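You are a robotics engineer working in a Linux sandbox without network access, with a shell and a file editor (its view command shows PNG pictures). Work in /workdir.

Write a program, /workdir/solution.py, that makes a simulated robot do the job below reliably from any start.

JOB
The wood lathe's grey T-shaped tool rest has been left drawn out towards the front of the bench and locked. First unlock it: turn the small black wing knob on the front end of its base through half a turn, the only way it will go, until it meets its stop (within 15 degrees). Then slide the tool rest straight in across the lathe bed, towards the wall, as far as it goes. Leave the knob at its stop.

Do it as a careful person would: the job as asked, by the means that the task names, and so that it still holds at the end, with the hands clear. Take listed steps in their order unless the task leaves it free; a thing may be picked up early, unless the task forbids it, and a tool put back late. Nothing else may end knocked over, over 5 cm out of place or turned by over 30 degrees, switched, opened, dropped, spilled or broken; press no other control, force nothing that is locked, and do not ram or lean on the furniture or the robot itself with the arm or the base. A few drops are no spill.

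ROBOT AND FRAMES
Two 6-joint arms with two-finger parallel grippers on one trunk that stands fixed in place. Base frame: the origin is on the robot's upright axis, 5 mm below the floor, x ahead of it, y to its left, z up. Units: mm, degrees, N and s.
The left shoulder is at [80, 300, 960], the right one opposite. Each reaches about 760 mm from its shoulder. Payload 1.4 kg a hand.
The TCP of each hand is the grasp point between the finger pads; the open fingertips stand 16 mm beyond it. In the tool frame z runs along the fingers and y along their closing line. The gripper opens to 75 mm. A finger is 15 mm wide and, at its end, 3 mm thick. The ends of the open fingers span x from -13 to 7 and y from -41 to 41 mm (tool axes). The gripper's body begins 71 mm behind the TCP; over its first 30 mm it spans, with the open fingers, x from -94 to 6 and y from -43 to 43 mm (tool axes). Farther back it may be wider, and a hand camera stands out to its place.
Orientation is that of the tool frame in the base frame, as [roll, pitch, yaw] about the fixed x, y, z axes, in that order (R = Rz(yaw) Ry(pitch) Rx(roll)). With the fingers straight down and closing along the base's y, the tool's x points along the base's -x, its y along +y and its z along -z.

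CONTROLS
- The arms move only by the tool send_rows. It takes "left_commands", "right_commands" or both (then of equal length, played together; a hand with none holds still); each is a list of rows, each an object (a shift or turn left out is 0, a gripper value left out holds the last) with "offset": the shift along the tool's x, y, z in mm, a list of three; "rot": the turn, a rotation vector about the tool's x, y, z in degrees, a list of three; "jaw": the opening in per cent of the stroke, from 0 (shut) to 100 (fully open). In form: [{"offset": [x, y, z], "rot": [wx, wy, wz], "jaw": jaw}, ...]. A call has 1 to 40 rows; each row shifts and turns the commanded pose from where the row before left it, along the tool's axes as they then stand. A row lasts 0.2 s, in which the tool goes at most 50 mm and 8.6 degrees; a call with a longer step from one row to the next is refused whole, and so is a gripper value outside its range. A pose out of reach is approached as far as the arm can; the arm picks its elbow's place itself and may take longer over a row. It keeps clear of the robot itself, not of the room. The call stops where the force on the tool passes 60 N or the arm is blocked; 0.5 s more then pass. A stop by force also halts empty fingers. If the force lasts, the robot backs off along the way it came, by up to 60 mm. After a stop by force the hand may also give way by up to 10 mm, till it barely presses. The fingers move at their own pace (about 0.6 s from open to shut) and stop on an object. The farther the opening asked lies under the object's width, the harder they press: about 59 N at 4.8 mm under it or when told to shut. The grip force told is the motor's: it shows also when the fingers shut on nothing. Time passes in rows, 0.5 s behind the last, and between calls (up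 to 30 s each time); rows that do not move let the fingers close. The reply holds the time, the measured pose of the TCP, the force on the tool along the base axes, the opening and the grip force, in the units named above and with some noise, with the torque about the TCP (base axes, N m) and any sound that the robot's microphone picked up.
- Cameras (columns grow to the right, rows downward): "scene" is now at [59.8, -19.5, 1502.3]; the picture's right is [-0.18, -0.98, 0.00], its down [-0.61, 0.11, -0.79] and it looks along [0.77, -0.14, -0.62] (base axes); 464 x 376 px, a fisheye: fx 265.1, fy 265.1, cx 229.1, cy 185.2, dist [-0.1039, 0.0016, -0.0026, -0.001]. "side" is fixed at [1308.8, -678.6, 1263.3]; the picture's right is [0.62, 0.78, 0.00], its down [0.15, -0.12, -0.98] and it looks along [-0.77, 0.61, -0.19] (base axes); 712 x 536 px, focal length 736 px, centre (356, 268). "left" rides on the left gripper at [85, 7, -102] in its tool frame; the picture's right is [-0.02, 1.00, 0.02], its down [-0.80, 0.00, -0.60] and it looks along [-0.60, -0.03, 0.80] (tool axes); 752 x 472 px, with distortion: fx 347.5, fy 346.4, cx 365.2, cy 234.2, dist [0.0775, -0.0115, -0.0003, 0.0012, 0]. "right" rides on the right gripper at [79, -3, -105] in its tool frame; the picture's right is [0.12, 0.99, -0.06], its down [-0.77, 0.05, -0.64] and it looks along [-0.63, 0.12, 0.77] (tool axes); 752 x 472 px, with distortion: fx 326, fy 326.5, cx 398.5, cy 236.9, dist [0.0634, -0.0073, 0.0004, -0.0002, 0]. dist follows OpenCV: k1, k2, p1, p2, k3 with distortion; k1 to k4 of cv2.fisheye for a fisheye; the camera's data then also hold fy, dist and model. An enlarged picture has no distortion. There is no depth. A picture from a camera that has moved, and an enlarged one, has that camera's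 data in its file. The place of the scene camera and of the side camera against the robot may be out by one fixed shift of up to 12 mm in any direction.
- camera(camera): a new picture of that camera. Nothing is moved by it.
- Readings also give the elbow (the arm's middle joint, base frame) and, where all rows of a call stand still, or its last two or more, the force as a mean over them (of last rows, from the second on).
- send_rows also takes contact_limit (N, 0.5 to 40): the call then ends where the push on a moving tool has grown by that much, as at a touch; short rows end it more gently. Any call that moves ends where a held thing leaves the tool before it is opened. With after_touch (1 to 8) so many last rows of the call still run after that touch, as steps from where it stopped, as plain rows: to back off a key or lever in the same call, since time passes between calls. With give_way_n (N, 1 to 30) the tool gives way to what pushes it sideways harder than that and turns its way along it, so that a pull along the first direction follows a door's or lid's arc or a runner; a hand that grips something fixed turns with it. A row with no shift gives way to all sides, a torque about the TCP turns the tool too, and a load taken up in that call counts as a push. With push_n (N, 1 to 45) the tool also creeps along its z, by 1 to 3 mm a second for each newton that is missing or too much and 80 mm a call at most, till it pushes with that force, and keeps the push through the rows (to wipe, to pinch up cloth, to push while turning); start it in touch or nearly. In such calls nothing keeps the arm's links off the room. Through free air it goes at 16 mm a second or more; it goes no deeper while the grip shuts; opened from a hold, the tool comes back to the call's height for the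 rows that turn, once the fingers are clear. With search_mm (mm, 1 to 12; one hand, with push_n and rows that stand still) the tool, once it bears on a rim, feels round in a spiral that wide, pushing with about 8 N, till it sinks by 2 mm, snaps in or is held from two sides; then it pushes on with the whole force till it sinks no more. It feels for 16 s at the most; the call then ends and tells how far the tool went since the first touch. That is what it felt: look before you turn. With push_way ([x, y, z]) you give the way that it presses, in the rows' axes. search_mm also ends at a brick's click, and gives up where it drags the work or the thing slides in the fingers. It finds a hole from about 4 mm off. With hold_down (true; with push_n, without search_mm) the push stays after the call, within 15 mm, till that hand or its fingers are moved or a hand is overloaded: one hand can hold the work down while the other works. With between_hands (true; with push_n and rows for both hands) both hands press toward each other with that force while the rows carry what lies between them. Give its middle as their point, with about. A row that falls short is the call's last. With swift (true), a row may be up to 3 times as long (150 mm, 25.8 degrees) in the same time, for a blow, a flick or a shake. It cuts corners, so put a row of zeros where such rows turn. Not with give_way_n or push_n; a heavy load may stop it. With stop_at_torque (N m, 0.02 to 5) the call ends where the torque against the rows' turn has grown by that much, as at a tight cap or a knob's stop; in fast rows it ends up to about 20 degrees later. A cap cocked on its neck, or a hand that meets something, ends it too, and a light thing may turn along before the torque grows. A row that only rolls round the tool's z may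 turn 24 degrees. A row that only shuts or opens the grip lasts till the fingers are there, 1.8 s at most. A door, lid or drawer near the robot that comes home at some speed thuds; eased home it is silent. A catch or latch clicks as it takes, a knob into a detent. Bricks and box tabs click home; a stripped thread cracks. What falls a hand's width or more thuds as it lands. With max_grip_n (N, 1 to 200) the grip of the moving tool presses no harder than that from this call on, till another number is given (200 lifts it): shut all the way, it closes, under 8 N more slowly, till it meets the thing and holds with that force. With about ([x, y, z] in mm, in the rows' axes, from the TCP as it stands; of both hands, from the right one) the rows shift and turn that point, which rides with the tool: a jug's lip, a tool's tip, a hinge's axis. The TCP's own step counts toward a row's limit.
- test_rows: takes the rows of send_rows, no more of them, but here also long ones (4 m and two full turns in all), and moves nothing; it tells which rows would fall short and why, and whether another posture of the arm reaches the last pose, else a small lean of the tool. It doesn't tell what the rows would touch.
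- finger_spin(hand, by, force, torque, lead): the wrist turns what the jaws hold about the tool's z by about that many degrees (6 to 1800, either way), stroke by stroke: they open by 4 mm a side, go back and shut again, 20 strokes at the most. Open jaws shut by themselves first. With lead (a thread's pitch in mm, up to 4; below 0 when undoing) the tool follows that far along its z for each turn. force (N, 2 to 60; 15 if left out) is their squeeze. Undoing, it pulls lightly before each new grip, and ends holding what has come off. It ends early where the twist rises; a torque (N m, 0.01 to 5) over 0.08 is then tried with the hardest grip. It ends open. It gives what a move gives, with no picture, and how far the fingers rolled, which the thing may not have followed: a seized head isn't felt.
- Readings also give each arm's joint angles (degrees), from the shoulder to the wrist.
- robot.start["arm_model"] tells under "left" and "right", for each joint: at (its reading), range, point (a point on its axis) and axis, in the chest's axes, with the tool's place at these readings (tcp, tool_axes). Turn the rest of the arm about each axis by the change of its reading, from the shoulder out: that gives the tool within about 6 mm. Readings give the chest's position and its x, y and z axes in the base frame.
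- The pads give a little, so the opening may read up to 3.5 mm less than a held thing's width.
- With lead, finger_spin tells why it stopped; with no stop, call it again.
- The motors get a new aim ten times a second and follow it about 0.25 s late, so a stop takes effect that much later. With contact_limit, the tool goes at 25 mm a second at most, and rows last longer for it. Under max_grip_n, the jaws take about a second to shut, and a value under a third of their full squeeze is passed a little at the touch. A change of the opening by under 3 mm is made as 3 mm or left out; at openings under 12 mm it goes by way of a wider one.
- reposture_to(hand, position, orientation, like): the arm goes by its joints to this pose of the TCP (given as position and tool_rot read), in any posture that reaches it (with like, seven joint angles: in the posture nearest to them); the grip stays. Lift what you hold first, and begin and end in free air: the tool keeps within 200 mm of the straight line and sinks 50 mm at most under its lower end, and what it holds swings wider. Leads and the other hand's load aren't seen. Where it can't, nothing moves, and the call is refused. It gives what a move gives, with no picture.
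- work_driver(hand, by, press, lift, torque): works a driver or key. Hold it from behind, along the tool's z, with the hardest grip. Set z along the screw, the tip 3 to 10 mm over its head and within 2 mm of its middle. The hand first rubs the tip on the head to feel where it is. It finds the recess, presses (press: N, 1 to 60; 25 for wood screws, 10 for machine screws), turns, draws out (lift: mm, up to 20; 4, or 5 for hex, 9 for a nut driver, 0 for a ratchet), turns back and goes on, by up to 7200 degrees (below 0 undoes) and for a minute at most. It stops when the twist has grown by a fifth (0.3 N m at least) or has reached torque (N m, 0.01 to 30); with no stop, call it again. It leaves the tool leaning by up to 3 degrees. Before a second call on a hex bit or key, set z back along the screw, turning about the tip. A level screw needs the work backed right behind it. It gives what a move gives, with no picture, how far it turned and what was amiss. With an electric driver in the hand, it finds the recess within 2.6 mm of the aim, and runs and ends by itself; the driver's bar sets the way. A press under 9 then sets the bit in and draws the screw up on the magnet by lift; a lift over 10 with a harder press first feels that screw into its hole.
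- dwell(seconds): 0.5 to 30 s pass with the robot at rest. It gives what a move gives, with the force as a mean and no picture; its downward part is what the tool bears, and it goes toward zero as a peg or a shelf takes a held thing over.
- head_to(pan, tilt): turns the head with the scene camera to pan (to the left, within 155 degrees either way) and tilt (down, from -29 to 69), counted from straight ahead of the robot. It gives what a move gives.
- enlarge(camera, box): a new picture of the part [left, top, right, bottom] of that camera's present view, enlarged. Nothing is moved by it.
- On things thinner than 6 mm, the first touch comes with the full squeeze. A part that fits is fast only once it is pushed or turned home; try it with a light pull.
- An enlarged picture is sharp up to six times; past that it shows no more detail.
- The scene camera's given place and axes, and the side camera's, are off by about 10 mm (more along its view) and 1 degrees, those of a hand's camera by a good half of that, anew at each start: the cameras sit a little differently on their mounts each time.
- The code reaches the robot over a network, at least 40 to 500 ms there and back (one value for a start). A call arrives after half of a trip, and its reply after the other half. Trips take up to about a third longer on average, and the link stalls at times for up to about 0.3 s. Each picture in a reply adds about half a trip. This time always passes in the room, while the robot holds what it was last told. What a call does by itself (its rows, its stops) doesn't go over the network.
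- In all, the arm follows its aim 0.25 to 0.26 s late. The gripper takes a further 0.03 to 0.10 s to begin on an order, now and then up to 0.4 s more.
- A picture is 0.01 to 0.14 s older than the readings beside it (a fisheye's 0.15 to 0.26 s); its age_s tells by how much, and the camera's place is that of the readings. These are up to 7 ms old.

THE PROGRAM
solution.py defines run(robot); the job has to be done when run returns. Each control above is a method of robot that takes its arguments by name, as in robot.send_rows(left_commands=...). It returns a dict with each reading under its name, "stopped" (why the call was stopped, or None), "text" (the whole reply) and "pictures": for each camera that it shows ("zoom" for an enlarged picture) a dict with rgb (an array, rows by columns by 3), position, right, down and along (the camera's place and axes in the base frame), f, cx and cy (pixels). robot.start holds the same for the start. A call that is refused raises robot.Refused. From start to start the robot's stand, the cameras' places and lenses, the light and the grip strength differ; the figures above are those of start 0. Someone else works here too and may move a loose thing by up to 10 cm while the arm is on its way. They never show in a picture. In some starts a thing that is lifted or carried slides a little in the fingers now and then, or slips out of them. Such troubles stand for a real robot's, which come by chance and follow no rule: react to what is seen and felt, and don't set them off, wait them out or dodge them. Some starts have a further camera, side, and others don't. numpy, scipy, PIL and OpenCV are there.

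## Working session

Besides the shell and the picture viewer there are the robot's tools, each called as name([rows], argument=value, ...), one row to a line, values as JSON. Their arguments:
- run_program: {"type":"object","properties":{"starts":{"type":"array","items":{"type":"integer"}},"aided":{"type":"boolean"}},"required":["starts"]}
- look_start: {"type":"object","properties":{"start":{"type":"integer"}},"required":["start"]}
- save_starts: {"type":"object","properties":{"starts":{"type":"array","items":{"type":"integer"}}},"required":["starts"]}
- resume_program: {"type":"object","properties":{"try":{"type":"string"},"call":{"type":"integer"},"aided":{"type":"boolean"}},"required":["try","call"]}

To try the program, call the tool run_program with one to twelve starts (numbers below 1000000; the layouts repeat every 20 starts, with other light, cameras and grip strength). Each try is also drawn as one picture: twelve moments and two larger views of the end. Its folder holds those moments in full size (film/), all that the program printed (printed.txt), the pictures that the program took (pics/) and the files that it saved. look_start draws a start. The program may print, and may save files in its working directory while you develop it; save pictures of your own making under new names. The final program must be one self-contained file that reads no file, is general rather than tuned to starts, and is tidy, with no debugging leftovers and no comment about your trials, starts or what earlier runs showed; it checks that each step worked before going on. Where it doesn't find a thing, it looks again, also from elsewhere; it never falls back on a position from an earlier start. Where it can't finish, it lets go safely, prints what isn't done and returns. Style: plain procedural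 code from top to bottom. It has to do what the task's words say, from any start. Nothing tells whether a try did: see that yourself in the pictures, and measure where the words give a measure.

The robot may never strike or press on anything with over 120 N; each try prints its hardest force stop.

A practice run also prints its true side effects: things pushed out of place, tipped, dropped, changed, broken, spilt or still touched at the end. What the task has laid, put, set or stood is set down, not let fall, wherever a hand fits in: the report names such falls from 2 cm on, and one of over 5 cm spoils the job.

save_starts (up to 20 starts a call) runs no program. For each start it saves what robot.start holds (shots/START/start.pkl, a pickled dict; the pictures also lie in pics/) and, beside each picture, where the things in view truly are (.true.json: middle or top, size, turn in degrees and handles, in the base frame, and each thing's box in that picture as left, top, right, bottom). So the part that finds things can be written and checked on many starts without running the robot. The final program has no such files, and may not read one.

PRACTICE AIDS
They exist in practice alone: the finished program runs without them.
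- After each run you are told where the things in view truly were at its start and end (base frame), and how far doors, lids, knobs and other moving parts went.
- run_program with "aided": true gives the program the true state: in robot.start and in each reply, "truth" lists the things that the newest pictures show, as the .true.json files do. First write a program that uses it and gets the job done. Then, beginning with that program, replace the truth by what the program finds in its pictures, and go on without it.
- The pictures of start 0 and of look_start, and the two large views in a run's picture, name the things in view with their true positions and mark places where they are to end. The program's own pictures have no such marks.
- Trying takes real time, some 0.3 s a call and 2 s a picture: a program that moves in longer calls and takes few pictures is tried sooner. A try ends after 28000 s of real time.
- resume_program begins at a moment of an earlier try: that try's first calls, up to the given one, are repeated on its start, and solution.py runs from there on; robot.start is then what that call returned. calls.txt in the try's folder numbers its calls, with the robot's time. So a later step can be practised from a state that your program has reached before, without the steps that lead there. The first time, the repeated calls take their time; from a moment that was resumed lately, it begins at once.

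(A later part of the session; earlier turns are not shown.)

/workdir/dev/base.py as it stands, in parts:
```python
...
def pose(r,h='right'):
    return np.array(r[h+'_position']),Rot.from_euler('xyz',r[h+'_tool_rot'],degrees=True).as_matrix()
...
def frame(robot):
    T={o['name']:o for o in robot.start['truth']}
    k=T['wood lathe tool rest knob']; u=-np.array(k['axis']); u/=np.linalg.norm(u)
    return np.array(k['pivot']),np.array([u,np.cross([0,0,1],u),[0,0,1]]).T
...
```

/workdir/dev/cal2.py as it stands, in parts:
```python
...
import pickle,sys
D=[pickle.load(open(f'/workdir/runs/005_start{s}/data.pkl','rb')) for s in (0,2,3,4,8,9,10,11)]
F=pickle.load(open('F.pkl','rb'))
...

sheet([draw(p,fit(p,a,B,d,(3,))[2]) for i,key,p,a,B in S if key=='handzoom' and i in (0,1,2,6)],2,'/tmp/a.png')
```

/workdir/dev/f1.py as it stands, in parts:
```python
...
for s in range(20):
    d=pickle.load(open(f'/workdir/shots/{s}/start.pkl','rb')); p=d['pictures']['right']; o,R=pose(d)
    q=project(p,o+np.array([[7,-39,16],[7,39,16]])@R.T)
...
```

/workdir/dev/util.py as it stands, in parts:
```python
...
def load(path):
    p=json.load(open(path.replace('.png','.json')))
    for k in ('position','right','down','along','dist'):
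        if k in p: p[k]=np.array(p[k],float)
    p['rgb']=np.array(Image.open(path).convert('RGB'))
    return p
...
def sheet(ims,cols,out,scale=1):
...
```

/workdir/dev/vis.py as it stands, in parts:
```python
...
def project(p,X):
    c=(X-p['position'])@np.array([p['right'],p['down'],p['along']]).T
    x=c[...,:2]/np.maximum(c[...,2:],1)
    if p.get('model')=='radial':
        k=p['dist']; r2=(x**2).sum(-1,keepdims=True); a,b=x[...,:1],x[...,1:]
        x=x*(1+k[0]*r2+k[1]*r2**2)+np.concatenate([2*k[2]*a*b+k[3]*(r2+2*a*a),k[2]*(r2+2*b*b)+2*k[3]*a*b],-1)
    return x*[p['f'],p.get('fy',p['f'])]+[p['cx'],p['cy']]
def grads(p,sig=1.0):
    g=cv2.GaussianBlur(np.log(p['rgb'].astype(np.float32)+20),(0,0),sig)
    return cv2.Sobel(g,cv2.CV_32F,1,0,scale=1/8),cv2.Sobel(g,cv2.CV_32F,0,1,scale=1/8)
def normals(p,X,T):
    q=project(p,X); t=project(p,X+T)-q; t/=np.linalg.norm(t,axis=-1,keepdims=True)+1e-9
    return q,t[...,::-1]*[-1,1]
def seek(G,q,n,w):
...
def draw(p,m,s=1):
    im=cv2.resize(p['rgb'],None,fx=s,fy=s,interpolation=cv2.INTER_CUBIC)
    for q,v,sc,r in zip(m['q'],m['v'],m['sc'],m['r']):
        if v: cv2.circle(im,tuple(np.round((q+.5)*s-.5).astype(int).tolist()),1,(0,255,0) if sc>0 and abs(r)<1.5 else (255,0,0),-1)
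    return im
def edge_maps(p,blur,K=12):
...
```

View /tmp/a.png

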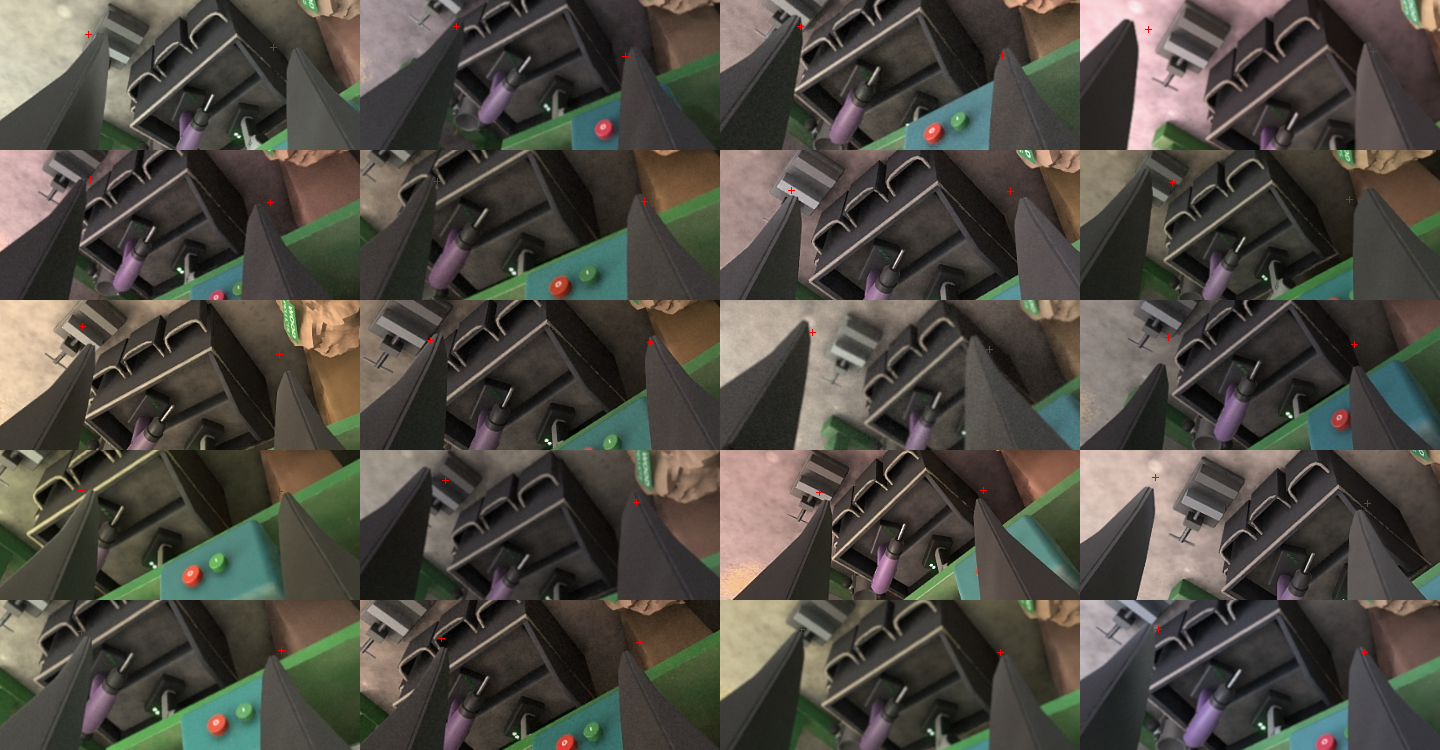

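View /tmp/b.png

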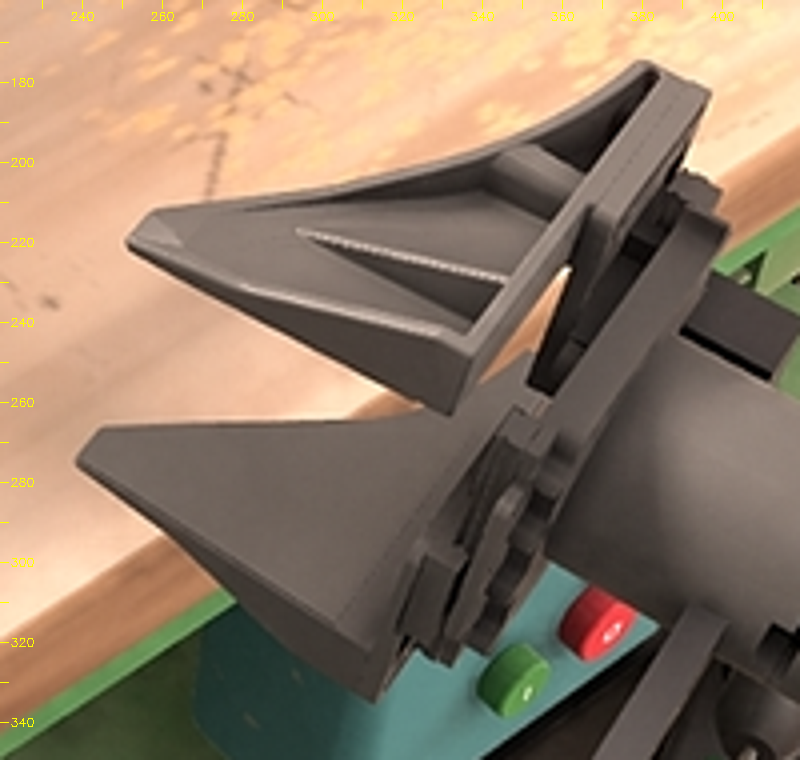

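```bash
cd /workdir/dev; cat > f2.py <<'EOF'
from util import *; from vis import *; from base import pose
import pickle
D=[pickle.load(open(f'/workdir/runs/005_start{s}/data.pkl','rb')) for s in (0,2,3,4,8,9,10,11)]
def intool(r,p):
    o,R=pose(r); return {**p,'position':R.T@(p['position']-o),**{k:R.T@p[k] for k in('right','down','along')},'open':r['right_opening']}
groups=[[intool(d['start'],d['start']['pictures']['right']),intool(d['r0'],d['hand0']['pictures']['right']),intool(d['r1'],d['hand1']['pictures']['right']),intool(d['r1'],d['handzoom']['pictures']['zoom'])] for d in D]
for g in groups:
    print([(p['position'].round(1).tolist(),p['open']) for p in g])
    for p in g:
        for k in('position','right','down','along'): p[k]=g[0][k]
        p['G']=grads(p)
print(list(D[0]['hand1']))
ZS=np.array([16,8,0,-10,-20,-30.])
def model(f,op):
    P=[];T=[]
    for s in(-1,1):
        pts=[(f[1],0,-12),(f[0],0,16)],[(6.5,f[2+i],z) for i,z in enumerate(ZS)],[(6.5,0.3,16),(6.5,2,16)]
        for line,n in zip(pts,(30,8,2)):
            line=(np.array(line,float)+[0,op/2,0])*[1,s,1]
            for a,b in zip(line,line[1:]):
                P.append(a+np.outer((np.arange(n)+.5)/n,b-a)); T+=[(b-a)/np.linalg.norm(b-a)]*n
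    return np.vstack(P),np.array(T)
def moved(p,x):
    Q=Rotation.from_rotvec(x[3:]).as_matrix(); return {**p,'position':p['position']+x[:3],**{k:Q@p[k] for k in('right','down','along')}}
f=np.array([-5,-28,2.5,4.5,6.5,9,13,17.])
X=[]
for g in groups:
    grid=np.stack(np.meshgrid(*[np.arange(-16,16.1,1.6)]*3),-1).reshape(-1,3); S=0
    for p in g[:3]:
        M=edge_maps(p,3); P,T=model(f,p['open']); q,n=normals(p,P,T); k=np.round(np.arctan2(n[:,1],n[:,0])*12/np.pi).astype(int)%12
        q=project(p,P[None]-grid[:,None]).round().astype(int); S=S+M[k,q[...,1].clip(0,471),q[...,0].clip(0,751)].mean(1)
    X.append(np.r_[grid[S.argmax()],0,0,0])
X=np.array(X)
for w in (10,8,6,4,3,3):
    obs=[]
    for i,g in enumerate(groups):
        for p in g:
            q,n=normals(moved(p,X[i]),*model(f,p['open'])); e,sc=seek(p['G'],q,n,w); obs.append((i,p,e,n,sc))
    def res(z):
        f,X=z[:8],z[8:].reshape(-1,6)
        return np.concatenate([((project(moved(p,X[i]),model(f,p['open'])[0])-e)*n).sum(1)*np.sqrt(sc) for i,p,e,n,sc in obs]+[(X/[6,6,6,.01,.01,.01]).ravel()])
    r=least_squares(res,np.r_[f,X.ravel()],loss='soft_l1',f_scale=.7,x_scale='jac',max_nfev=15); f,X=r.x[:8],r.x[8:].reshape(-1,6)
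    print(f.round(2),np.median(abs(r.fun)))
print(np.c_[X[:,:3],np.degrees(X[:,3:])].round(1),X.mean(0))
ims=[]
for i in (0,2,5):
  for p in groups[i][1::2]:
    q=project(moved(p,X[i]),model(f,p['open'])[0]); o=np.ones(len(q)); ims.append(draw(p,dict(q=q,v=o,sc=o,r=o)))
sheet([i[130:] for i in ims],2,'/tmp/a.png')
EOF
time python3 f2.py
```

```text
[([79.6, -2.9, -105.3], 75.0), ([79.5, -2.7, -105.6], 75.0), ([79.5, -2.8, -105.8], 38.0), ([79.5, -2.8, -105.8], 38.0)]
[([77.4, -2.0, -99.2], 75.0), ([77.6, -2.1, -99.2], 75.0), ([77.7, -2.2, -99.2], 38.1), ([77.9, -2.2, -99.2], 38.1)]
[([77.7, -2.1, -103.2], 75.0), ([77.9, -1.4, -103.1], 75.0), ([77.7, -1.8, -103.1], 37.9), ([77.8, -1.8, -103.0], 37.9)]
[([82.3, -12.2, -104.7], 74.9), ([81.9, -12.0, -105.0], 74.9), ([82.0, -12.0, -104.6], 38.1), ([82.0, -12.0, -104.6], 38.1)]
[([82.5, -5.9, -103.7], 75.0), ([82.6, -6.2, -103.7], 75.0), ([82.7, -5.8, -103.7], 38.0), ([82.7, -5.7, -103.7], 38.0)]
[([79.9, -1.2, -100.4], 75.1), ([79.7, -0.8, -100.5], 75.1), ([78.9, -1.0, -99.5], 38.0), ([78.9, -1.0, -99.5], 38.0)]
[([80.8, -4.5, -101.6], 74.9), ([80.7, -3.9, -101.7], 74.9), ([81.0, -4.5, -101.8], 38.0), ([81.0, -4.5, -101.8], 38.0)]
[([80.1, -3.3, -104.8], 74.9), ([79.7, -3.5, -104.9], 74.9), ([79.7, -3.7, -104.9], 38.1), ([80.0, -4.2, -104.8], 38.1)]
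['stopped', 'text', 'taken', 'truth', 'pictures']
[ -7.07 -27.29   2.31   3.79   5.1    7.17  11.23  15.45] 0.24610699182273207
[ -6.6  -27.22   2.49   3.96   5.35   7.08  11.06  15.3 ] 0.23213500708914633
[ -6.47 -27.27   2.5    3.98   5.36   7.1   11.07  15.3 ] 0.23846786737261316
[ -6.47 -27.25   2.5    3.98   5.37   7.11  11.08  15.31] 0.23764605183751336
[ -6.43 -27.23   2.5    3.98   5.37   7.11  11.1   15.33] 0.2363609719649842
[ -6.43 -27.21   2.5    3.98   5.37   7.11  11.1   15.33] 0.23755657941932884
[[-7.2 -5.9  6.6  0.8  0.7 -0. ]
 [-5.5 -1.8  3.7 -0.2 -0.4 -1. ]
 [-6.7  4.2  6.3 -0.  -0.1  0.1]
 [ 1.8  3.5 -0.3  0.2 -0.3 -0.6]
 [ 4.2 -2.6  5.7  0.5 -0.3  0.4]
 [-2.2 -2.7 -4.1 -0.3  0.6 -0.1]
 [ 0.   5.8 -7.2 -0.  -0.6  0.3]
 [ 3.3  1.7 11.3 -0.1  0.2  1. ]] [-1.50923788e+00  2.74332127e-01  2.75569769e+00  1.46976753e-03
 -3.04397922e-04 -1.15968424e-04]
real	0m24.874s
user	0m27.209s
sys	0m0.984s
```

View /tmp/a.png

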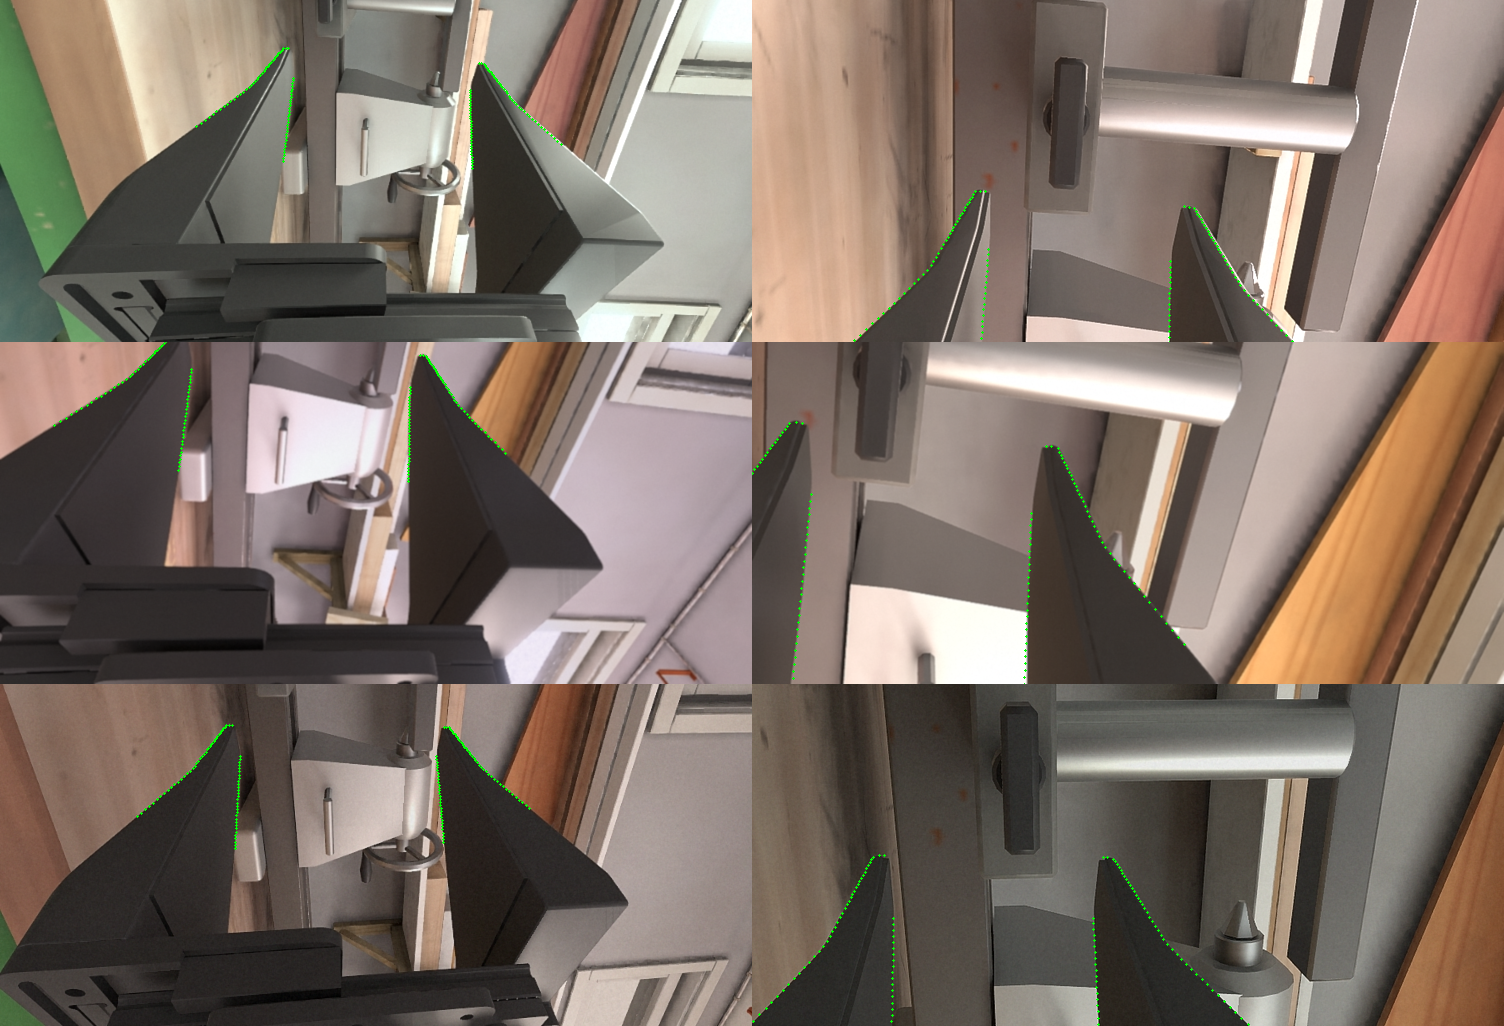

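```bash
cd /workdir/dev; cat > part_vision.py <<'EOF'
"""Unlock the wood lathe's tool rest by its wing knob, then slide it in to its stop.

Things are found by laying their outline on the edges in a picture. Poses are 4 x 4 matrices.
The rest's frame has its origin where the knob's axis leaves the base: x runs in towards the
wall, y to the left and z up. Units are mm, degrees and N.
"""
from functools import partial
from itertools import product

import cv2
import numpy as np
from numpy.linalg import inv, norm
from scipy.spatial.transform import Rotation

# Shapes in the rest's frame, each as two opposite corners.
BASE = np.array([[0, -30.3, -10], [180, 29.7, 10]])
POST = np.array([[33, -12.3, 10], [57, 11.7, 106]])
BAR = np.array([[44.5, -85, 104.3], [68.7, 74.7, 120.7]])
WING = np.array([[-28, -15.8, -3.5], [-12.5, 15.8, 3.5]])
BED_RAIL = np.array([[144, -110, -50], [172, 110, -10.0]])
BEVEL = 1.0

# A finger's outline as its hand camera sees it: lines in tool axes, y counted from the pad.
FINGER = [[(-27.2, 0, -12), (-6.5, 0, 16), (6.5, 0, 16)],
          [(6.5, 0, 16), (6.5, 2.5, 16), (6.5, 7.1, -10), (6.5, 15.3, -30)]]

EDGE_DIRECTIONS = 12


# ---------------------------------------------------------------- geometry

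def pose_of(place=(0, 0, 0), turn=(0, 0, 0)):
    pose = np.eye(4)
    pose[:3, :3] = Rotation.from_rotvec(turn, degrees=True).as_matrix()
    pose[:3, 3] = place
    return pose


def turn_of(pose):
    return Rotation.from_matrix(pose[:3, :3]).as_rotvec(degrees=True)


def carry(pose, points):
    return points @ pose[:3, :3].T + pose[:3, 3]


def unit(vectors):
    return vectors / (norm(vectors, axis=-1, keepdims=True) + 1e-9)


# ---------------------------------------------------------------- outlines
# An outline has one row for each point on an edge: its place, then the edge's direction.

def line_points(start, end, spacing):
    count = max(2, int(norm(end - start) / spacing))
    places = start + np.outer((np.arange(count) + 0.5) / count, end - start)
    return np.hstack([places, np.tile(unit(end - start), (count, 1))])


def box_outline(box, eye, spacing, axes=(0, 1, 2)):
    """The edges along the given axes that a bevelled box shows to the eye."""
    middle, half = box.mean(0), (box[1] - box[0]) / 2
    lines = []
    for axis, sign_a, sign_b in product(axes, (-1, 1), (-1, 1)):
        along, face_a, face_b = np.eye(3)[[axis, axis - 1, axis - 2]] * [[1], [sign_a], [sign_b]]
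        edge = middle + (face_a + face_b) * half
        facing_a, facing_b = (eye - edge) @ face_a, (eye - edge) @ face_b
        if max(facing_a, facing_b) <= 0:
            continue
        if min(facing_a, facing_b) > 0:
            edge -= BEVEL * (face_a + face_b) / 2
        else:
            edge -= BEVEL * (face_a if abs(facing_a) > abs(facing_b) else face_b)
        reach = along * (half - BEVEL)
        lines.append(line_points(edge - reach, edge + reach, spacing))
    return np.vstack(lines)


def post_outline(eye):
    middle, half = POST.mean(0), (POST[1] - POST[0]) / 2
    up = np.array([0, 0, half[2]])
    aside = half[0] * unit(np.cross(eye - middle, up))
    return np.vstack([line_points(middle + s - up, middle + s + up, 3) for s in (aside, -aside)])


def wing_outline(eye, angle):
    """The wing, turned by the angle anticlockwise as seen from the front."""
    turned = pose_of(turn=(-angle, 0, 0))
    outline = box_outline(WING, carry(inv(turned), eye), 1.5)
    return carry(turned, outline.reshape(-1, 3)).reshape(-1, 6)


def in_sight(outline, eye, boxes):
    """The points that no box hides and whose edge isn't seen end on."""
    places, sight = outline[:, :3], unit(eye - outline[:, :3]) + 1e-9
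    keep = abs((sight * outline[:, 3:]).sum(1)) < 0.95
    for box in boxes:
        ends = (box[:, None] - places) / sight
        keep &= ends.max(0).min(1) < np.maximum(ends.min(0).max(1), 1)
    return outline[keep]


def rest_outline(eye, angle=0, slid=0):
    """The tool rest, with the front rail of the bed over which it has slid in by so much."""
    rail = box_outline(BED_RAIL - [slid, 0, 0], eye, 8, axes=[1])
    return np.vstack([in_sight(wing_outline(eye, angle), eye, [BASE]),
                      in_sight(box_outline(BASE, eye, 3), eye, [WING, POST, BAR]),
                      in_sight(post_outline(eye), eye, [WING, BASE, BAR]),
                      in_sight(box_outline(BAR, eye, 4), eye, [POST]),
                      in_sight(rail, eye, [WING, BASE, POST, BAR])])


def finger_outline(eye, opening):
    pieces = []
    for side, line in product((-1, 1), FINGER):
        corners = (np.array(line) + [0, opening / 2, 0]) * [1, side, 1]
        pieces += [line_points(a, b, 1) for a, b in zip(corners, corners[1:])]
    return in_sight(np.vstack(pieces), eye, [])


# ---------------------------------------------------------------- outlines on pictures
# Poses in this part are in the camera's frame. A shape is a function from the eye to an outline.

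def gradients(rgb):
    smooth = cv2.GaussianBlur(np.log(rgb.astype(np.float32) + 20), (0, 0), 1)
    return [cv2.Sobel(smooth, cv2.CV_32F, dx, 1 - dx, scale=1 / 8) for dx in (1, 0)]


def camera_pose(picture):
    pose = pose_of(picture["position"])
    axes = np.column_stack([picture["right"], picture["down"], picture["along"]])
    pose[:3, :3] = Rotation.from_matrix(axes).as_matrix()
    return pose


def project(picture, points):
    flat = points[..., :2] / np.maximum(points[..., 2:], 1)
    return flat * picture["f"] + [picture["cx"], picture["cy"]]


def draw(picture, shape, pose):
    """The shape's points that fall in the picture, their pixels and the edge's normal there."""
    outline = shape(inv(pose)[:3, 3])
    places = outline[:, :3]
    pixels = project(picture, carry(pose, places))
    along = unit(project(picture, carry(pose, places + outline[:, 3:])) - pixels)
    inside = ((pixels > 3) & (pixels < np.array(picture["rgb"].shape[1::-1]) - 4)).all(1)
    return places[inside], pixels[inside], along[inside, ::-1] * [-1, 1]


def edge_maps(rgb):
    """For each direction of an edge, how near each pixel lies to such an edge."""
    gx, gy = (g.mean(2) for g in gradients(rgb))
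    thin = cv2.Canny(np.int16(gx * 1e4), np.int16(gy * 1e4), 100, 200, L2gradient=True) > 0
    slope, way = np.hypot(gx, gy), np.arctan2(gy, gx)
    maps = []
    for k in range(EDGE_DIRECTIONS):
        edges = thin * slope / (slope + 0.04) * np.cos(way - k * np.pi / EDGE_DIRECTIONS) ** 16
        maps.append(cv2.GaussianBlur(edges, (0, 0), 2) - cv2.GaussianBlur(edges, (0, 0), 8))
    return np.array(maps)


def search(picture, shape, guesses, sweep):
    """Swing each guess about the eye by up to sweep degrees to where it fits; best first."""
    scale = min(1, (330 + 0.3 * norm(guesses[0][:3, 3])) / picture["f"])
    small = cv2.resize(picture["rgb"], None, fx=scale, fy=scale, interpolation=cv2.INTER_AREA)
    radius = 2 * int(np.radians(sweep) * picture["f"] * scale / 2)
    maps = np.pad(edge_maps(small), [(0, 0), (radius, radius), (radius, radius)])
    windows = np.lib.stride_tricks.sliding_window_view(maps, [2 * radius + 1] * 2, axis=(1, 2))
    scored = []
    for guess in guesses:
        places, pixels, normals = draw(picture, shape, guess)
        if len(places) < 40:
            continue
        way = np.arctan2(normals[:, 1], normals[:, 0]) * EDGE_DIRECTIONS / np.pi
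        k, x, y = np.rint([way, *(pixels.T * scale)]).astype(int)
        score = windows[k % EDGE_DIRECTIONS, y, x, ::2, ::2].sum(0) / np.sqrt(len(places))
        shift = 2 * np.array(np.unravel_index(score.argmax(), score.shape)[::-1]) - radius
        middle = carry(guess, places.mean(0))
        moved = middle + middle[2] * np.append(shift / scale / picture["f"], 0)
        swing = pose_of(turn=np.degrees(np.cross(unit(middle), unit(moved))))
        scored.append((score.max(), swing @ guess))
    return [pose for _, pose in sorted(scored, key=lambda item: -item[0])]


def nearest_edges(slopes, pixels, normals, width):
    """How far along each normal the likeliest edge lies, and its weight (0 if there is none)."""
    steps = np.arange(-width, width + 0.1, 0.25)
    spots = np.float32(pixels[:, None] + steps[:, None] * normals[:, None])
    gx, gy = (cv2.remap(g, spots, None, cv2.INTER_CUBIC) for g in slopes)
    nx, ny = normals.T[:, :, None, None]
    across, along = norm(gx * nx + gy * ny, axis=2), norm(gy * nx - gx * ny, axis=2)
    peak = (across > 2 * along) & (across > 0.006)
    peak[:, 1:-1] &= (across[:, 1:-1] > across[:, 2:]) & (across[:, 1:-1] >= across[:, :-2])
    peak[:, [0, -1]] = False
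    weight = peak * across / (across + 0.03) * np.exp(-0.7 * (steps / width) ** 2)
    return steps[weight.argmax(1)], weight.max(1)


def agreement(picture, slopes, shape, pose):
    """The share of the shape's outline that lies on edges of the picture."""
    _, pixels, normals = draw(picture, shape, pose)
    if len(pixels) < 20:
        return 0.0
    return np.mean(nearest_edges(slopes, pixels, normals, 1.75)[1] > 0)


def refine(picture, slopes, shape, pose, expected, slack):
    """Pull the outline on to the edges; its turn is held within about slack of the expected."""
    for width in (10, 7, 5, 3, 3):
        places, pixels, normals = draw(picture, shape, pose)
        if len(places) < 20:
            break
        gaps, weight = nearest_edges(slopes, pixels, normals, width)
        stiffness = np.diag([20.0 ** -2] * 3 + [slack ** -2.0] * 3) * width ** 2
        for _ in range(5):
            nudged = [pose @ pose_of(d[:3], d[3:]) for d in 0.01 * np.eye(7, 6)]
            moved = np.array([((project(picture, carry(p, places)) - pixels) * normals).sum(1)
                              for p in nudged])
            miss, rates = gaps - moved[6], (moved[:6] - moved[6]) / 0.01
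            weighted = rates * weight / (1 + (4 * miss / width) ** 2)
            back = np.append(np.zeros(3), turn_of(inv(pose) @ expected))
            step = np.linalg.solve(weighted @ rates.T + stiffness,
                                   weighted @ miss + stiffness @ back)
            pose = pose @ pose_of(step[:3], step[3:])
    return pose


def locate(picture, shape, guesses, sweep, slack=5):
    """The shape's best pose near any of the guesses, and its agreement with the picture."""
    slopes = gradients(picture["rgb"])
    best, best_share = None, 0.0
    for start in search(picture, shape, guesses, sweep)[:12]:
        pose = refine(picture, slopes, shape, start, start, slack)
        share = agreement(picture, slopes, shape, pose)
        if share > best_share:
            best, best_share = pose, share
    return best, best_share


def spread(pose, depths, tilts, rolls):
    """Guesses round a pose: nearer and farther, tilted, and rolled about the line of sight."""
    place = pose[:3, 3]
    return [pose_of(place + depth * unit(place), roll * unit(place) + [tilt_x, tilt_y, 0])
            @ pose_of(-place) @ pose
            for depth, tilt_x, tilt_y, roll in product(depths, tilts, tilts, rolls)]


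def guesses_in_room(picture):
    """Upright poses all over the head's picture, in the arms' reach, the knob to the robot."""
    camera = camera_pose(picture)
    rows, columns = picture["rgb"].shape[:2]
    guesses = []
    for x, y, distance in product(np.linspace(0.1, 0.9, 6) * columns,
                                  np.linspace(0.1, 0.9, 6) * rows, (620, 700, 790, 890)):
        ray = np.array([x - picture["cx"], y - picture["cy"], picture["f"]])
        place = carry(camera, distance * unit(ray))
        if 250 < norm(place[:2]) < 850 and 750 < place[2] < 1200:
            bearing = np.degrees(np.arctan2(place[1], place[0]))
            guesses += [inv(camera) @ pose_of(place, (0, 0, bearing + yaw))
                        for yaw in range(-72, 73, 8)]
    return guesses
EOF
cat > t1.py <<'EOF'
from part_vision import *
import pickle,time
D=[pickle.load(open(f'/workdir/runs/005_start{s}/data.pkl','rb')) for s in (0,2,3,4,8,9,10,11)]
def und(p):
    K=np.array([[p['f'],0,p['cx']],[0,p['fy'],p['cy']],[0,0,1]]); K2=K.copy(); K2[1,1]=p['f']
    return {**p,'rgb':cv2.undistort(p['rgb'],K,p['dist'],None,K2)}
def tool(r):
    m=pose_of(r['right_position']); m[:3,:3]=Rotation.from_euler('xyz',r['right_tool_rot'],degrees=True).as_matrix(); return m
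def fmt(m): return f"{m[:3,3].round(1)} {turn_of(m).round(1)}"
if __name__=='__main__':
  for d in D:
    T=np.eye(4); T[:3,:3]=d['L']; T[:3,3]=d['piv']
    p=d['mid']['pictures']['zoom']; t=time.time(); g=guesses_in_room(p)
    a,s=locate(p,rest_outline,g,6); print('room',len(g),round(s,2),fmt(inv(T)@camera_pose(p)@a),round(time.time()-t,1))
    for r,p in ((d['r0'],und(d['hand0']['pictures']['right'])),(d['r1'],d['handzoom']['pictures']['zoom'])):
        C=camera_pose(p); t=time.time()
        a,s=locate(p,rest_outline,spread(inv(C)@T,range(-45,46,15),(-8,0,8),(-6,-2,2,6)),14)
        b,s2=locate(p,partial(finger_outline,opening=r['right_opening']),spread(inv(C)@tool(r),range(-18,19,3),(-3,0,3),(0,)),7,1)
        print('   ',round(s,2),fmt(inv(T)@C@a),'fingers',round(s2,2),fmt(inv(b)@inv(C)@tool(r)),round(time.time()-t,1))
EOF
python3 t1.py
```

```text
room 2166 0.86 [ 9.5  4.3 -2.7] [ 0.1 -0.2  0.1] 4.2
    0.89 [ 8.1 -0.6 11.2] [-1.2 -1.3 -2.7] fingers 0.91 [-4.8 -7.   6.8] [2.5 0.7 1.7] 1.6
    0.83 [3.  4.2 9.8] [-1.4 -1.6 -1.7] fingers 0.97 [-5.5 -7.3  7.9] [0.8 0.4 0.3] 1.2
room 2185 0.82 [ -7.5 -22.5 -11.7] [-0.3  0.4 -0.6] 4.5
    0.7 [-2.4 15.1  4.4] [-6.2 -6.5  5.7] fingers 0.98 [-6.   0.8  3.3] [ 0.1  0.7 -0.4] 1.6
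    0.79 [-20.7  18.7   6.4] [-5.4 -2.   2.3] fingers 0.97 [-6.4  0.4  2.9] [-0.1 -0.7 -0.5] 1.2
room 2166 0.78 [-1.7 -0.2 -6.8] [-0.4 -0.1  0.6] 4.1
    0.83 [ 0.1  2.5 -9.5] [ 2.2  1.1 -0.5] fingers 0.99 [-6.8  3.1  6. ] [-0.7 -0.2 -0.8] 1.4
    0.81 [-0.6  3.2 -8. ] [ 2.3  1.6 -0.7] fingers 0.92 [-6.9  3.5  6. ] [-0.4 -0.6 -0.5] 1.1
room 1976 0.79 [ 34.3 -17.2  -1.6] [-0.5 -0.9  0.5] 3.7
    0.86 [11.4 -3.8 -7.9] [-0.8 -0.4  0. ] fingers 0.97 [ 1.6  3.4 -0.1] [-0.6  0.4 -1.5] 1.4
    0.72 [40.5 -6.6 -5.3] [-1.1  2.1  0.7] fingers 0.97 [ 1.7  3.6 -1.1] [ 0.2 -0.4 -0.6] 1.2
room 2052 0.8 [21.6 11.2 17.7] [-0.8 -1.   0.9] 3.9
    0.84 [-9.6  1.4 12.7] [-0.4 -1.3  2.5] fingers 0.92 [ 3.8 -3.8  5.3] [ 1.1 -0.4  1. ] 1.5
    0.86 [-14.6   1.1  10.6] [ 0.  -1.3  1.7] fingers 0.85 [ 2.6 -4.4  6.3] [-0.8  2.7 -0.7] 1.0
room 2128 0.78 [ 8.8 -1.3  1.4] [ 0.3  1.1 -0.5] 3.9
    0.83 [6.8 4.2 6.6] [-2.1 -1.3 -1. ] fingers 0.97 [-1.1 -3.1 -3. ] [-0.8  0.8 -0.9] 1.5
    0.86 [3.6 8.3 6.7] [-1.9 -1.2 -1.2] fingers 0.98 [-0.2 -2.3 -4.2] [-0.1  0.6  0.2] 1.1
room 1976 0.81 [10.1  8.7 -7.6] [ 0.6 -0.4  0.7] 3.7
    0.72 [39.8 20.5  9.6] [-4.7 -5.  -0.1] fingers 0.98 [-0.7  5.1 -7.5] [0.3 0.1 0.7] 1.4
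    0.7 [-5.4 20.2 12.9] [-4.4 -4.4  3.4] fingers 0.99 [-0.9  5.6 -7.7] [-0.  -0.3  0.5] 1.2
room 2166 0.82 [11.6  8.9 20. ] [ 0.  -0.4 -0. ] 4.1
    0.84 [-6.9 -8.3 -5.4] [-2.5 -0.2  0.2] fingers 0.97 [ 4.8  0.4 11.5] [0.  0.9 0.3] 1.4
    0.81 [-6.  -2.6 -3. ] [-2.1  0.1 -0.9] fingers 0.56 [  3.7 -14.4  -3.1] [5.6 3.1 3.2] 1.1
```

```bash
cd /workdir/dev; python3 - <<'EOF'
s=open('part_vision.py').read()
s=s.replace(".sum(0) / np.sqrt(len(places))",".sum(0) / (len(places) + 60)")
s=s.replace('''    """The share of the shape's outline that lies on edges of the picture."""''','''    """How well the shape's outline lies on edges of the picture, from 0 to 1."""''')
s=s.replace("return np.mean(nearest_edges(slopes, pixels, normals, 1.75)[1] > 0)","return nearest_edges(slopes, pixels, normals, 2)[1].mean()")
a=s.index("def locate"); b=s.index("def guesses_in_room")
s=s[:a]+'''def spread(pose, middle, depths, tilts, rolls):
    """Guesses round a pose: nearer and farther, tilted, and rolled about the line of sight."""
    place = carry(pose, np.array(middle))
    return [pose_of(place + depth * unit(place), roll * unit(place) + [tilt_x, tilt_y, 0])
            @ pose_of(-place) @ pose
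            for depth, tilt_x, tilt_y, roll in product(depths, tilts, tilts, rolls)]


def locate(picture, shape, guesses, sweep, slack=5):
    """The shape's best pose near any of the guesses, and its agreement with the picture."""
    slopes = gradients(picture["rgb"])
    best, best_score = guesses[0], 0.0
    starts, widths = search(picture, shape, guesses, sweep)[:30], (9, 6, 4, 3)
    for _ in range(3):
        for start in starts:
            pose = refine(picture, slopes, shape, start, widths, slack)
            score = agreement(picture, slopes, shape, pose)
            if score > best_score:
                best, best_score = pose, score
        middle = shape(inv(best)[:3, 3])[:, :3].mean(0)
        depths = np.array([-0.02, 0, 0.02]) * norm(best[:3, 3])
        starts, widths = spread(best, middle, depths, (-slack / 4, 0, slack / 4), [0]), (4, 3, 2)
    return best, best_score


'''+s[b:]
s=s.replace('''def refine(picture, slopes, shape, pose, expected, slack):
    """Pull the outline on to the edges; its turn is held within about slack of the expected."""
    for width in (10, 7, 5, 3, 3):''','''def refine(picture, slopes, shape, start, widths, slack):
    """Pull the outline on to the edges; its turn is held to within about slack degrees."""
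    pose = start
    for width in widths:''').replace("inv(pose) @ expected","inv(pose) @ start")
s=s.replace('''        for _ in range(5):
            nudged = [pose @ pose_of(d[:3], d[3:]) for d in 0.01 * np.eye(7, 6)]
            moved = np.array([((project(picture, carry(p, places)) - pixels) * normals).sum(1)
                              for p in nudged])
            miss, rates = gaps - moved[6], (moved[:6] - moved[6]) / 0.01
            weighted = rates * weight / (1 + (4 * miss / width) ** 2)
            back = np.append(np.zeros(3), turn_of(inv(pose) @ start))
            step = np.linalg.solve(weighted @ rates.T + stiffness,
                                   weighted @ miss + stiffness @ back)
            pose = pose @ pose_of(step[:3], step[3:])
''','''        back = np.append(np.zeros(3), turn_of(inv(pose) @ start))
        nudged = np.array([carry(pose @ pose_of(d[:3], d[3:]), places) for d in 0.01 * np.eye(6)])
        rates = ((project(picture, nudged) - pixels) * normals).sum(2) / 0.01
        step = np.zeros(6)
        for _ in range(6):
            weighted = rates * weight / (1 + (4 * (gaps - step @ rates) / width) ** 2)
            step = np.linalg.solve(weighted @ rates.T + stiffness,
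                                   weighted @ gaps + stiffness @ back)
        pose = pose @ pose_of(step[:3], step[3:])
''')
open('part_vision.py','w').write(s)
EOF
cat > t2.py <<'EOF'
from t1 import *
rng=np.random.default_rng(0)
for d in D:
    T=np.eye(4); T[:3,:3]=d['L']; T[:3,3]=d['piv']; print()
    for r,p in ((d['r0'],und(d['hand0']['pictures']['right'])),(d['r1'],d['handzoom']['pictures']['zoom'])):
        C=camera_pose(p); t=time.time(); o=''
        for k in range(2):
            G=T@pose_of(rng.normal(0,12,3))
            a,s=locate(p,rest_outline,spread(inv(C)@G,(20,0,40),range(-48,49,12),(-7,0,7),(-6,-3,0,3,6)),14)
            o+=f'{s:.2f} {fmt(inv(T)@C@a)} | '
        b,s2=locate(p,partial(finger_outline,opening=r['right_opening']),spread(inv(C)@tool(r),(0,0,0),range(-21,22,3),(-3,0,3),(0,)),9,1)
        print(o,'fingers',round(s2,2),fmt(inv(b)@inv(C)@tool(r)),round(time.time()-t,1))
EOF
OMP_NUM_THREADS=1 python3 t2.py
```

```text
0.68 [ 7.7 -1.1 11.3] [-1.4 -1.1 -2.1] | 0.69 [ 8.  -1.  11.2] [-1.3 -1.3 -2.2] |  fingers 0.8 [-4.9 -7.2  6.7] [2.2 0.5 1.2] 4.7
0.56 [ 5.1  5.6 16.5] [-0.7  1.3 -3.3] | 0.71 [ 4.6  5.5 11. ] [-0.9 -1.3 -3. ] |  fingers 0.84 [-5.4 -7.3  8.2] [0.9 0.8 0.6] 4.3

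0.52 [17.6 16.6  2.9] [ -5.6 -13.5   3.3] | 0.52 [14.9 16.5  3.1] [ -5.7 -12.4   3.2] |  fingers 0.9 [-6.2  0.6  3. ] [-0.2 -0.4 -0.8] 4.8
0.69 [-17.1  18.1   7.1] [-5.4 -2.7  2.6] | 0.69 [-19.2  18.6   6. ] [-5.4 -2.6  2.3] |  fingers 0.85 [-6.4  0.4  2.9] [-0.1 -0.7 -0.6] 4.3

0.60 [ 0.1  2.5 -9.5] [ 2.3  1.1 -0.6] | 0.59 [ 0.2  2.6 -9.4] [ 2.3  1.1 -0.7] |  fingers 0.86 [-6.8  3.2  6.1] [-0.4 -0.1 -0.5] 4.8
0.62 [-0.5  3.3 -8. ] [ 2.3  1.6 -0.7] | 0.65 [ 0.3  3.1 -7.2] [ 2.3  1.9 -0.9] |  fingers 0.8 [-7.   3.6  6. ] [ 0.4 -0.   0.4] 4.9

0.66 [11.6 -4.  -7.7] [-0.8 -0.3  0.3] | 0.66 [11.  -3.5 -7.8] [-0.7 -0.3 -0.2] |  fingers 0.86 [ 1.6  4.  -0.4] [ 0.4 -0.5 -0.1] 5.4
0.61 [ 9.4  3.4 -7.5] [-0.1 -0.2 -1.8] | 0.60 [ 9.4  3.4 -7.5] [-0.1 -0.2 -1.8] |  fingers 0.83 [ 1.7  3.6 -1. ] [ 0.1 -0.4 -0.6] 5.1

0.65 [-10.3   1.6  12. ] [-0.4 -1.6  2.4] | 0.65 [-10.1   1.5  12.7] [-0.5 -1.2  2.5] |  fingers 0.84 [ 3.7 -3.8  5.3] [ 1.1 -0.7  1. ] 6.4
0.70 [-14.8   1.2  10.5] [ 0.1 -1.3  1.7] | 0.73 [-14.2   1.   11.7] [ 0.1 -0.9  1.7] |  fingers 0.76 [ 2.5 -4.5  6.2] [-1.1  2.6 -1.2] 5.5

0.63 [6.6 4.2 6.6] [-2.1 -1.4 -1. ] | 0.63 [6.8 4.2 6.6] [-2.1 -1.3 -1. ] |  fingers 0.85 [-1.1 -2.7 -3.1] [-0.3  0.4 -0. ] 5.8
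0.72 [4.1 7.9 7.8] [-2.  -0.7 -1. ] | 0.54 [1.3 8.7 2. ] [-2. -3. -1.] |  fingers 0.84 [-0.2 -2.3 -4.1] [-0.1  0.6  0.2] 4.5

0.63 [ 1.  19.1 14.7] [-5.2 -4.8  1.1] | 0.63 [ 1.  19.  14.7] [-5.2 -4.8  1.3] |  fingers 0.88 [-0.6  5.  -7.7] [ 0.2 -0.3  0.6] 4.8
0.59 [-2.4 27.  12.5] [-3.8 -4.6 -1.4] | 0.45 [22.  18.4 14.5] [-4.4 -3.6  5.6] |  fingers 0.88 [-0.9  5.6 -8. ] [-0.1 -0.8  0.5] 4.5

0.59 [ 2.3 -7.8  0.1] [-2.4  2.5  0. ] | 0.66 [-7.8 -8.2 -5.3] [-2.5  0.1  0.3] |  fingers 0.85 [ 4.6  0.4 11.5] [-0.   0.5  0.4] 4.9
0.74 [-6.5 -6.9 -2.8] [-2.7  0.3  0.5] | 0.75 [-7.5 -6.  -2.8] [-2.4  0.5  0.1] |  fingers 0.45 [  4.8 -15.3  -2.1] [ 2.9 -2.5  2.5] 4.2
```

```bash
cd /workdir/dev; python3 - <<'EOF'
s=open('part_vision.py').read()
a=s.index("def edge_maps"); b=s.index("def nearest_edges")
s=s[:a]+'''def edge_maps(picture, scale):
    """For each direction of an edge, how near each pixel of the scaled picture lies to one."""
    gx, gy = (g.mean(2) for g in gradients(picture["rgb"]))
    thin = cv2.Canny(np.int16(gx * 1e4), np.int16(gy * 1e4), PAR['lo'], 2*PAR['lo'], L2gradient=True) > 0
    slope, way = np.hypot(gx, gy), np.arctan2(gy, gx)
    maps = []
    for k in range(EDGE_DIRECTIONS):
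        edges = thin * slope / (slope + PAR['sat']) * np.cos(way - k * np.pi / EDGE_DIRECTIONS) ** 16
        edges = cv2.resize(edges, None, fx=scale, fy=scale, interpolation=cv2.INTER_AREA) / scale
        near = np.tanh(PAR['gain'] * cv2.GaussianBlur(edges, (0, 0), PAR['blur']))
        maps.append(near - PAR['sub']*cv2.GaussianBlur(near, (0, 0), 8))
    return np.array(maps)


PAR=dict(lo=60,sat=.02,gain=5,blur=1.7,sub=1,gen=60,pop=120,top=8)
def directions(normals):
    way = np.arctan2(normals[:, 1], normals[:, 0]) * EDGE_DIRECTIONS / np.pi
    return np.rint(way).astype(int) % EDGE_DIRECTIONS


def sweep_guesses(picture, maps, scale, shape, guesses, sweep):
    """Swing each guess about the eye by up to sweep degrees to where it fits; best first."""
    radius = 2 * int(np.radians(sweep) * picture["f"] * scale / 2)
    maps = np.pad(maps, [(0, 0), (radius, radius), (radius, radius)])
    windows = np.lib.stride_tricks.sliding_window_view(maps, [2 * radius + 1] * 2, axis=(1, 2))
    scored = []
    for guess in guesses:
        places, pixels, normals = draw(picture, shape, guess)
        if len(places) < 40:
            continue
        x, y = ((pixels.T + 0.5) * scale).astype(int)
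        score = windows[directions(normals), y, x, ::2, ::2].sum(0) / (len(places) + 60)
        shift = 2 * np.array(np.unravel_index(score.argmax(), score.shape)[::-1]) - radius
        middle = carry(guess, places.mean(0))
        moved = middle + middle[2] * np.append(shift / scale / picture["f"], 0)
        swing = pose_of(turn=np.degrees(np.cross(unit(middle), unit(moved))))
        scored.append((score.max(), swing @ guess))
    return [pose for _, pose in sorted(scored, key=lambda item: -item[0])]


def evolve(picture, maps, scale, shape, start, slack):
    """The best pose in the start's neighbourhood, by differential evolution."""
    places, _, normals = draw(picture, shape, start)
    points, ways = carry(start, places), directions(normals)
    middle = points.mean(0)
    size = norm(middle)

    def shifts(trials):
        return size * (0.02 * trials[:, :3] * [1, 1, 0] + 0.08 * trials[:, 2:3] * unit(middle))

    def scores(trials):
        turns = Rotation.from_rotvec(slack * trials[:, 3:], degrees=True).as_matrix()
        moved = (points - middle) @ turns.transpose(0, 2, 1) + middle + shifts(trials)[:, None]
        pixels = ((project(picture, moved) + 0.5) * scale).astype(int)
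        x, y = pixels.clip(0, np.array(maps.shape[:0:-1]) - 1).transpose(2, 0, 1)
        return maps[ways, y, x].mean(1)

    chance = np.random.default_rng(0)
    flock = chance.uniform(-1, 1, (PAR['pop'], 6))
    flock[0] = 0
    merit = scores(flock)
    for _ in range(PAR['gen']):
        leaders = flock[chance.choice(np.argsort(-merit)[:len(flock) // 4], len(flock))]
        trials = (leaders + 0.5 * (chance.permutation(flock) - flock)).clip(-1.5, 1.5)
        gained = scores(trials)
        flock[gained > merit] = trials[gained > merit]
        merit = np.maximum(merit, gained)
    best = flock[[merit.argmax()]]
    return pose_of(middle + shifts(best)[0], slack * best[0, 3:]) @ pose_of(-middle) @ start


'''+s[b:]
a=s.index("def locate"); b=s.index("def guesses_in_room")
s=s[:a]+'''def locate(picture, shape, guesses, sweep, slack=5):
    """The shape's best pose near any of the guesses, and its agreement with the picture."""
    scale = min(1, (330 + 0.3 * norm(guesses[0][:3, 3])) / picture["f"])
    slopes, maps = gradients(picture["rgb"]), edge_maps(picture, scale)
    best, best_score = guesses[0], 0.0
    for start in sweep_guesses(picture, maps, scale, shape, guesses, sweep)[:PAR['top']]:
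        pose = evolve(picture, maps, scale, shape, start, slack)
        pose = refine(picture, slopes, shape, pose, (4, 3, 2), slack)
        score = agreement(picture, slopes, shape, pose)
        LOG.append((score,pose))
        if score > best_score:
            best, best_score = pose, score
    return best, best_score


LOG=[]
'''+s[b:]
open('part_vision.py','w').write(s)
EOF
cat > t3.py <<'EOF'
from t1 import *
import sys
PAR.update(eval('dict(%s)'%sys.argv[1]))
S,_=pickle.load(open('S.pkl','rb')); GT={(i,k):(a,B) for i,k,p,a,B in S}
rng=np.random.default_rng(0); bad=0; frac=[]; t=time.time()
for i,d in enumerate(D):
    T=np.eye(4); T[:3,:3]=d['L']; T[:3,3]=d['piv']
    for key,p in (('hand0',und(d['hand0']['pictures']['right'])),('handzoom',d['handzoom']['pictures']['zoom'])):
        C=camera_pose(p); a0,B0=GT[i,key]; w=a0+B0@[-20,0,0]
        for k in range(2):
            G=T@pose_of(rng.normal(0,12,3)); LOG.clear()
            a,s=locate(p,rest_outline,spread(inv(C)@G,(20,0,40),range(-48,49,12),(-7,0,7),(-6,-3,0,3,6)),14)
            err=lambda a:B0.T@(carry(C@a,np.array([-20,0,0.]))-w)
            ok=lambda a:norm(err(a)/[2,1,1])<2.5
            frac.append(np.mean([ok(q) for _,q in LOG]))
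            if not ok(a): bad+=1; print('  ',i,key,round(s,2),err(a).round(1))
print(sys.argv[1],'bad',bad,'frac',np.mean(frac).round(2),np.sort(frac)[:6],round((time.time()-t)/32,1))
EOF
export OMP_NUM_THREADS=1; (python3 t3.py "pop=60,gen=40"; python3 t3.py "pop=60,gen=40,sub=.5") & (python3 t3.py "pop=60,gen=40,gain=8"; python3 t3.py "pop=60,gen=40,blur=2.2,gain=7"); wait
```

```text
   6 handzoom 0.53 [-1.8 -0.6 -5.6]
pop=60,gen=40 bad 1 frac 0.73 [0.    0.25  0.25  0.625 0.625 0.625] 1.9
pop=60,gen=40,gain=8 bad 0 frac 0.78 [0.125 0.25  0.5   0.625 0.625 0.625] 1.9
   6 handzoom 0.5 [30.8 -0.9 -0.2]
pop=60,gen=40,sub=.5 bad 1 frac 0.8 [0.    0.5   0.5   0.5   0.625 0.625] 2.0
pop=60,gen=40,blur=2.2,gain=7 bad 0 frac 0.84 [0.125 0.375 0.5   0.75  0.75  0.75 ] 2.1
```

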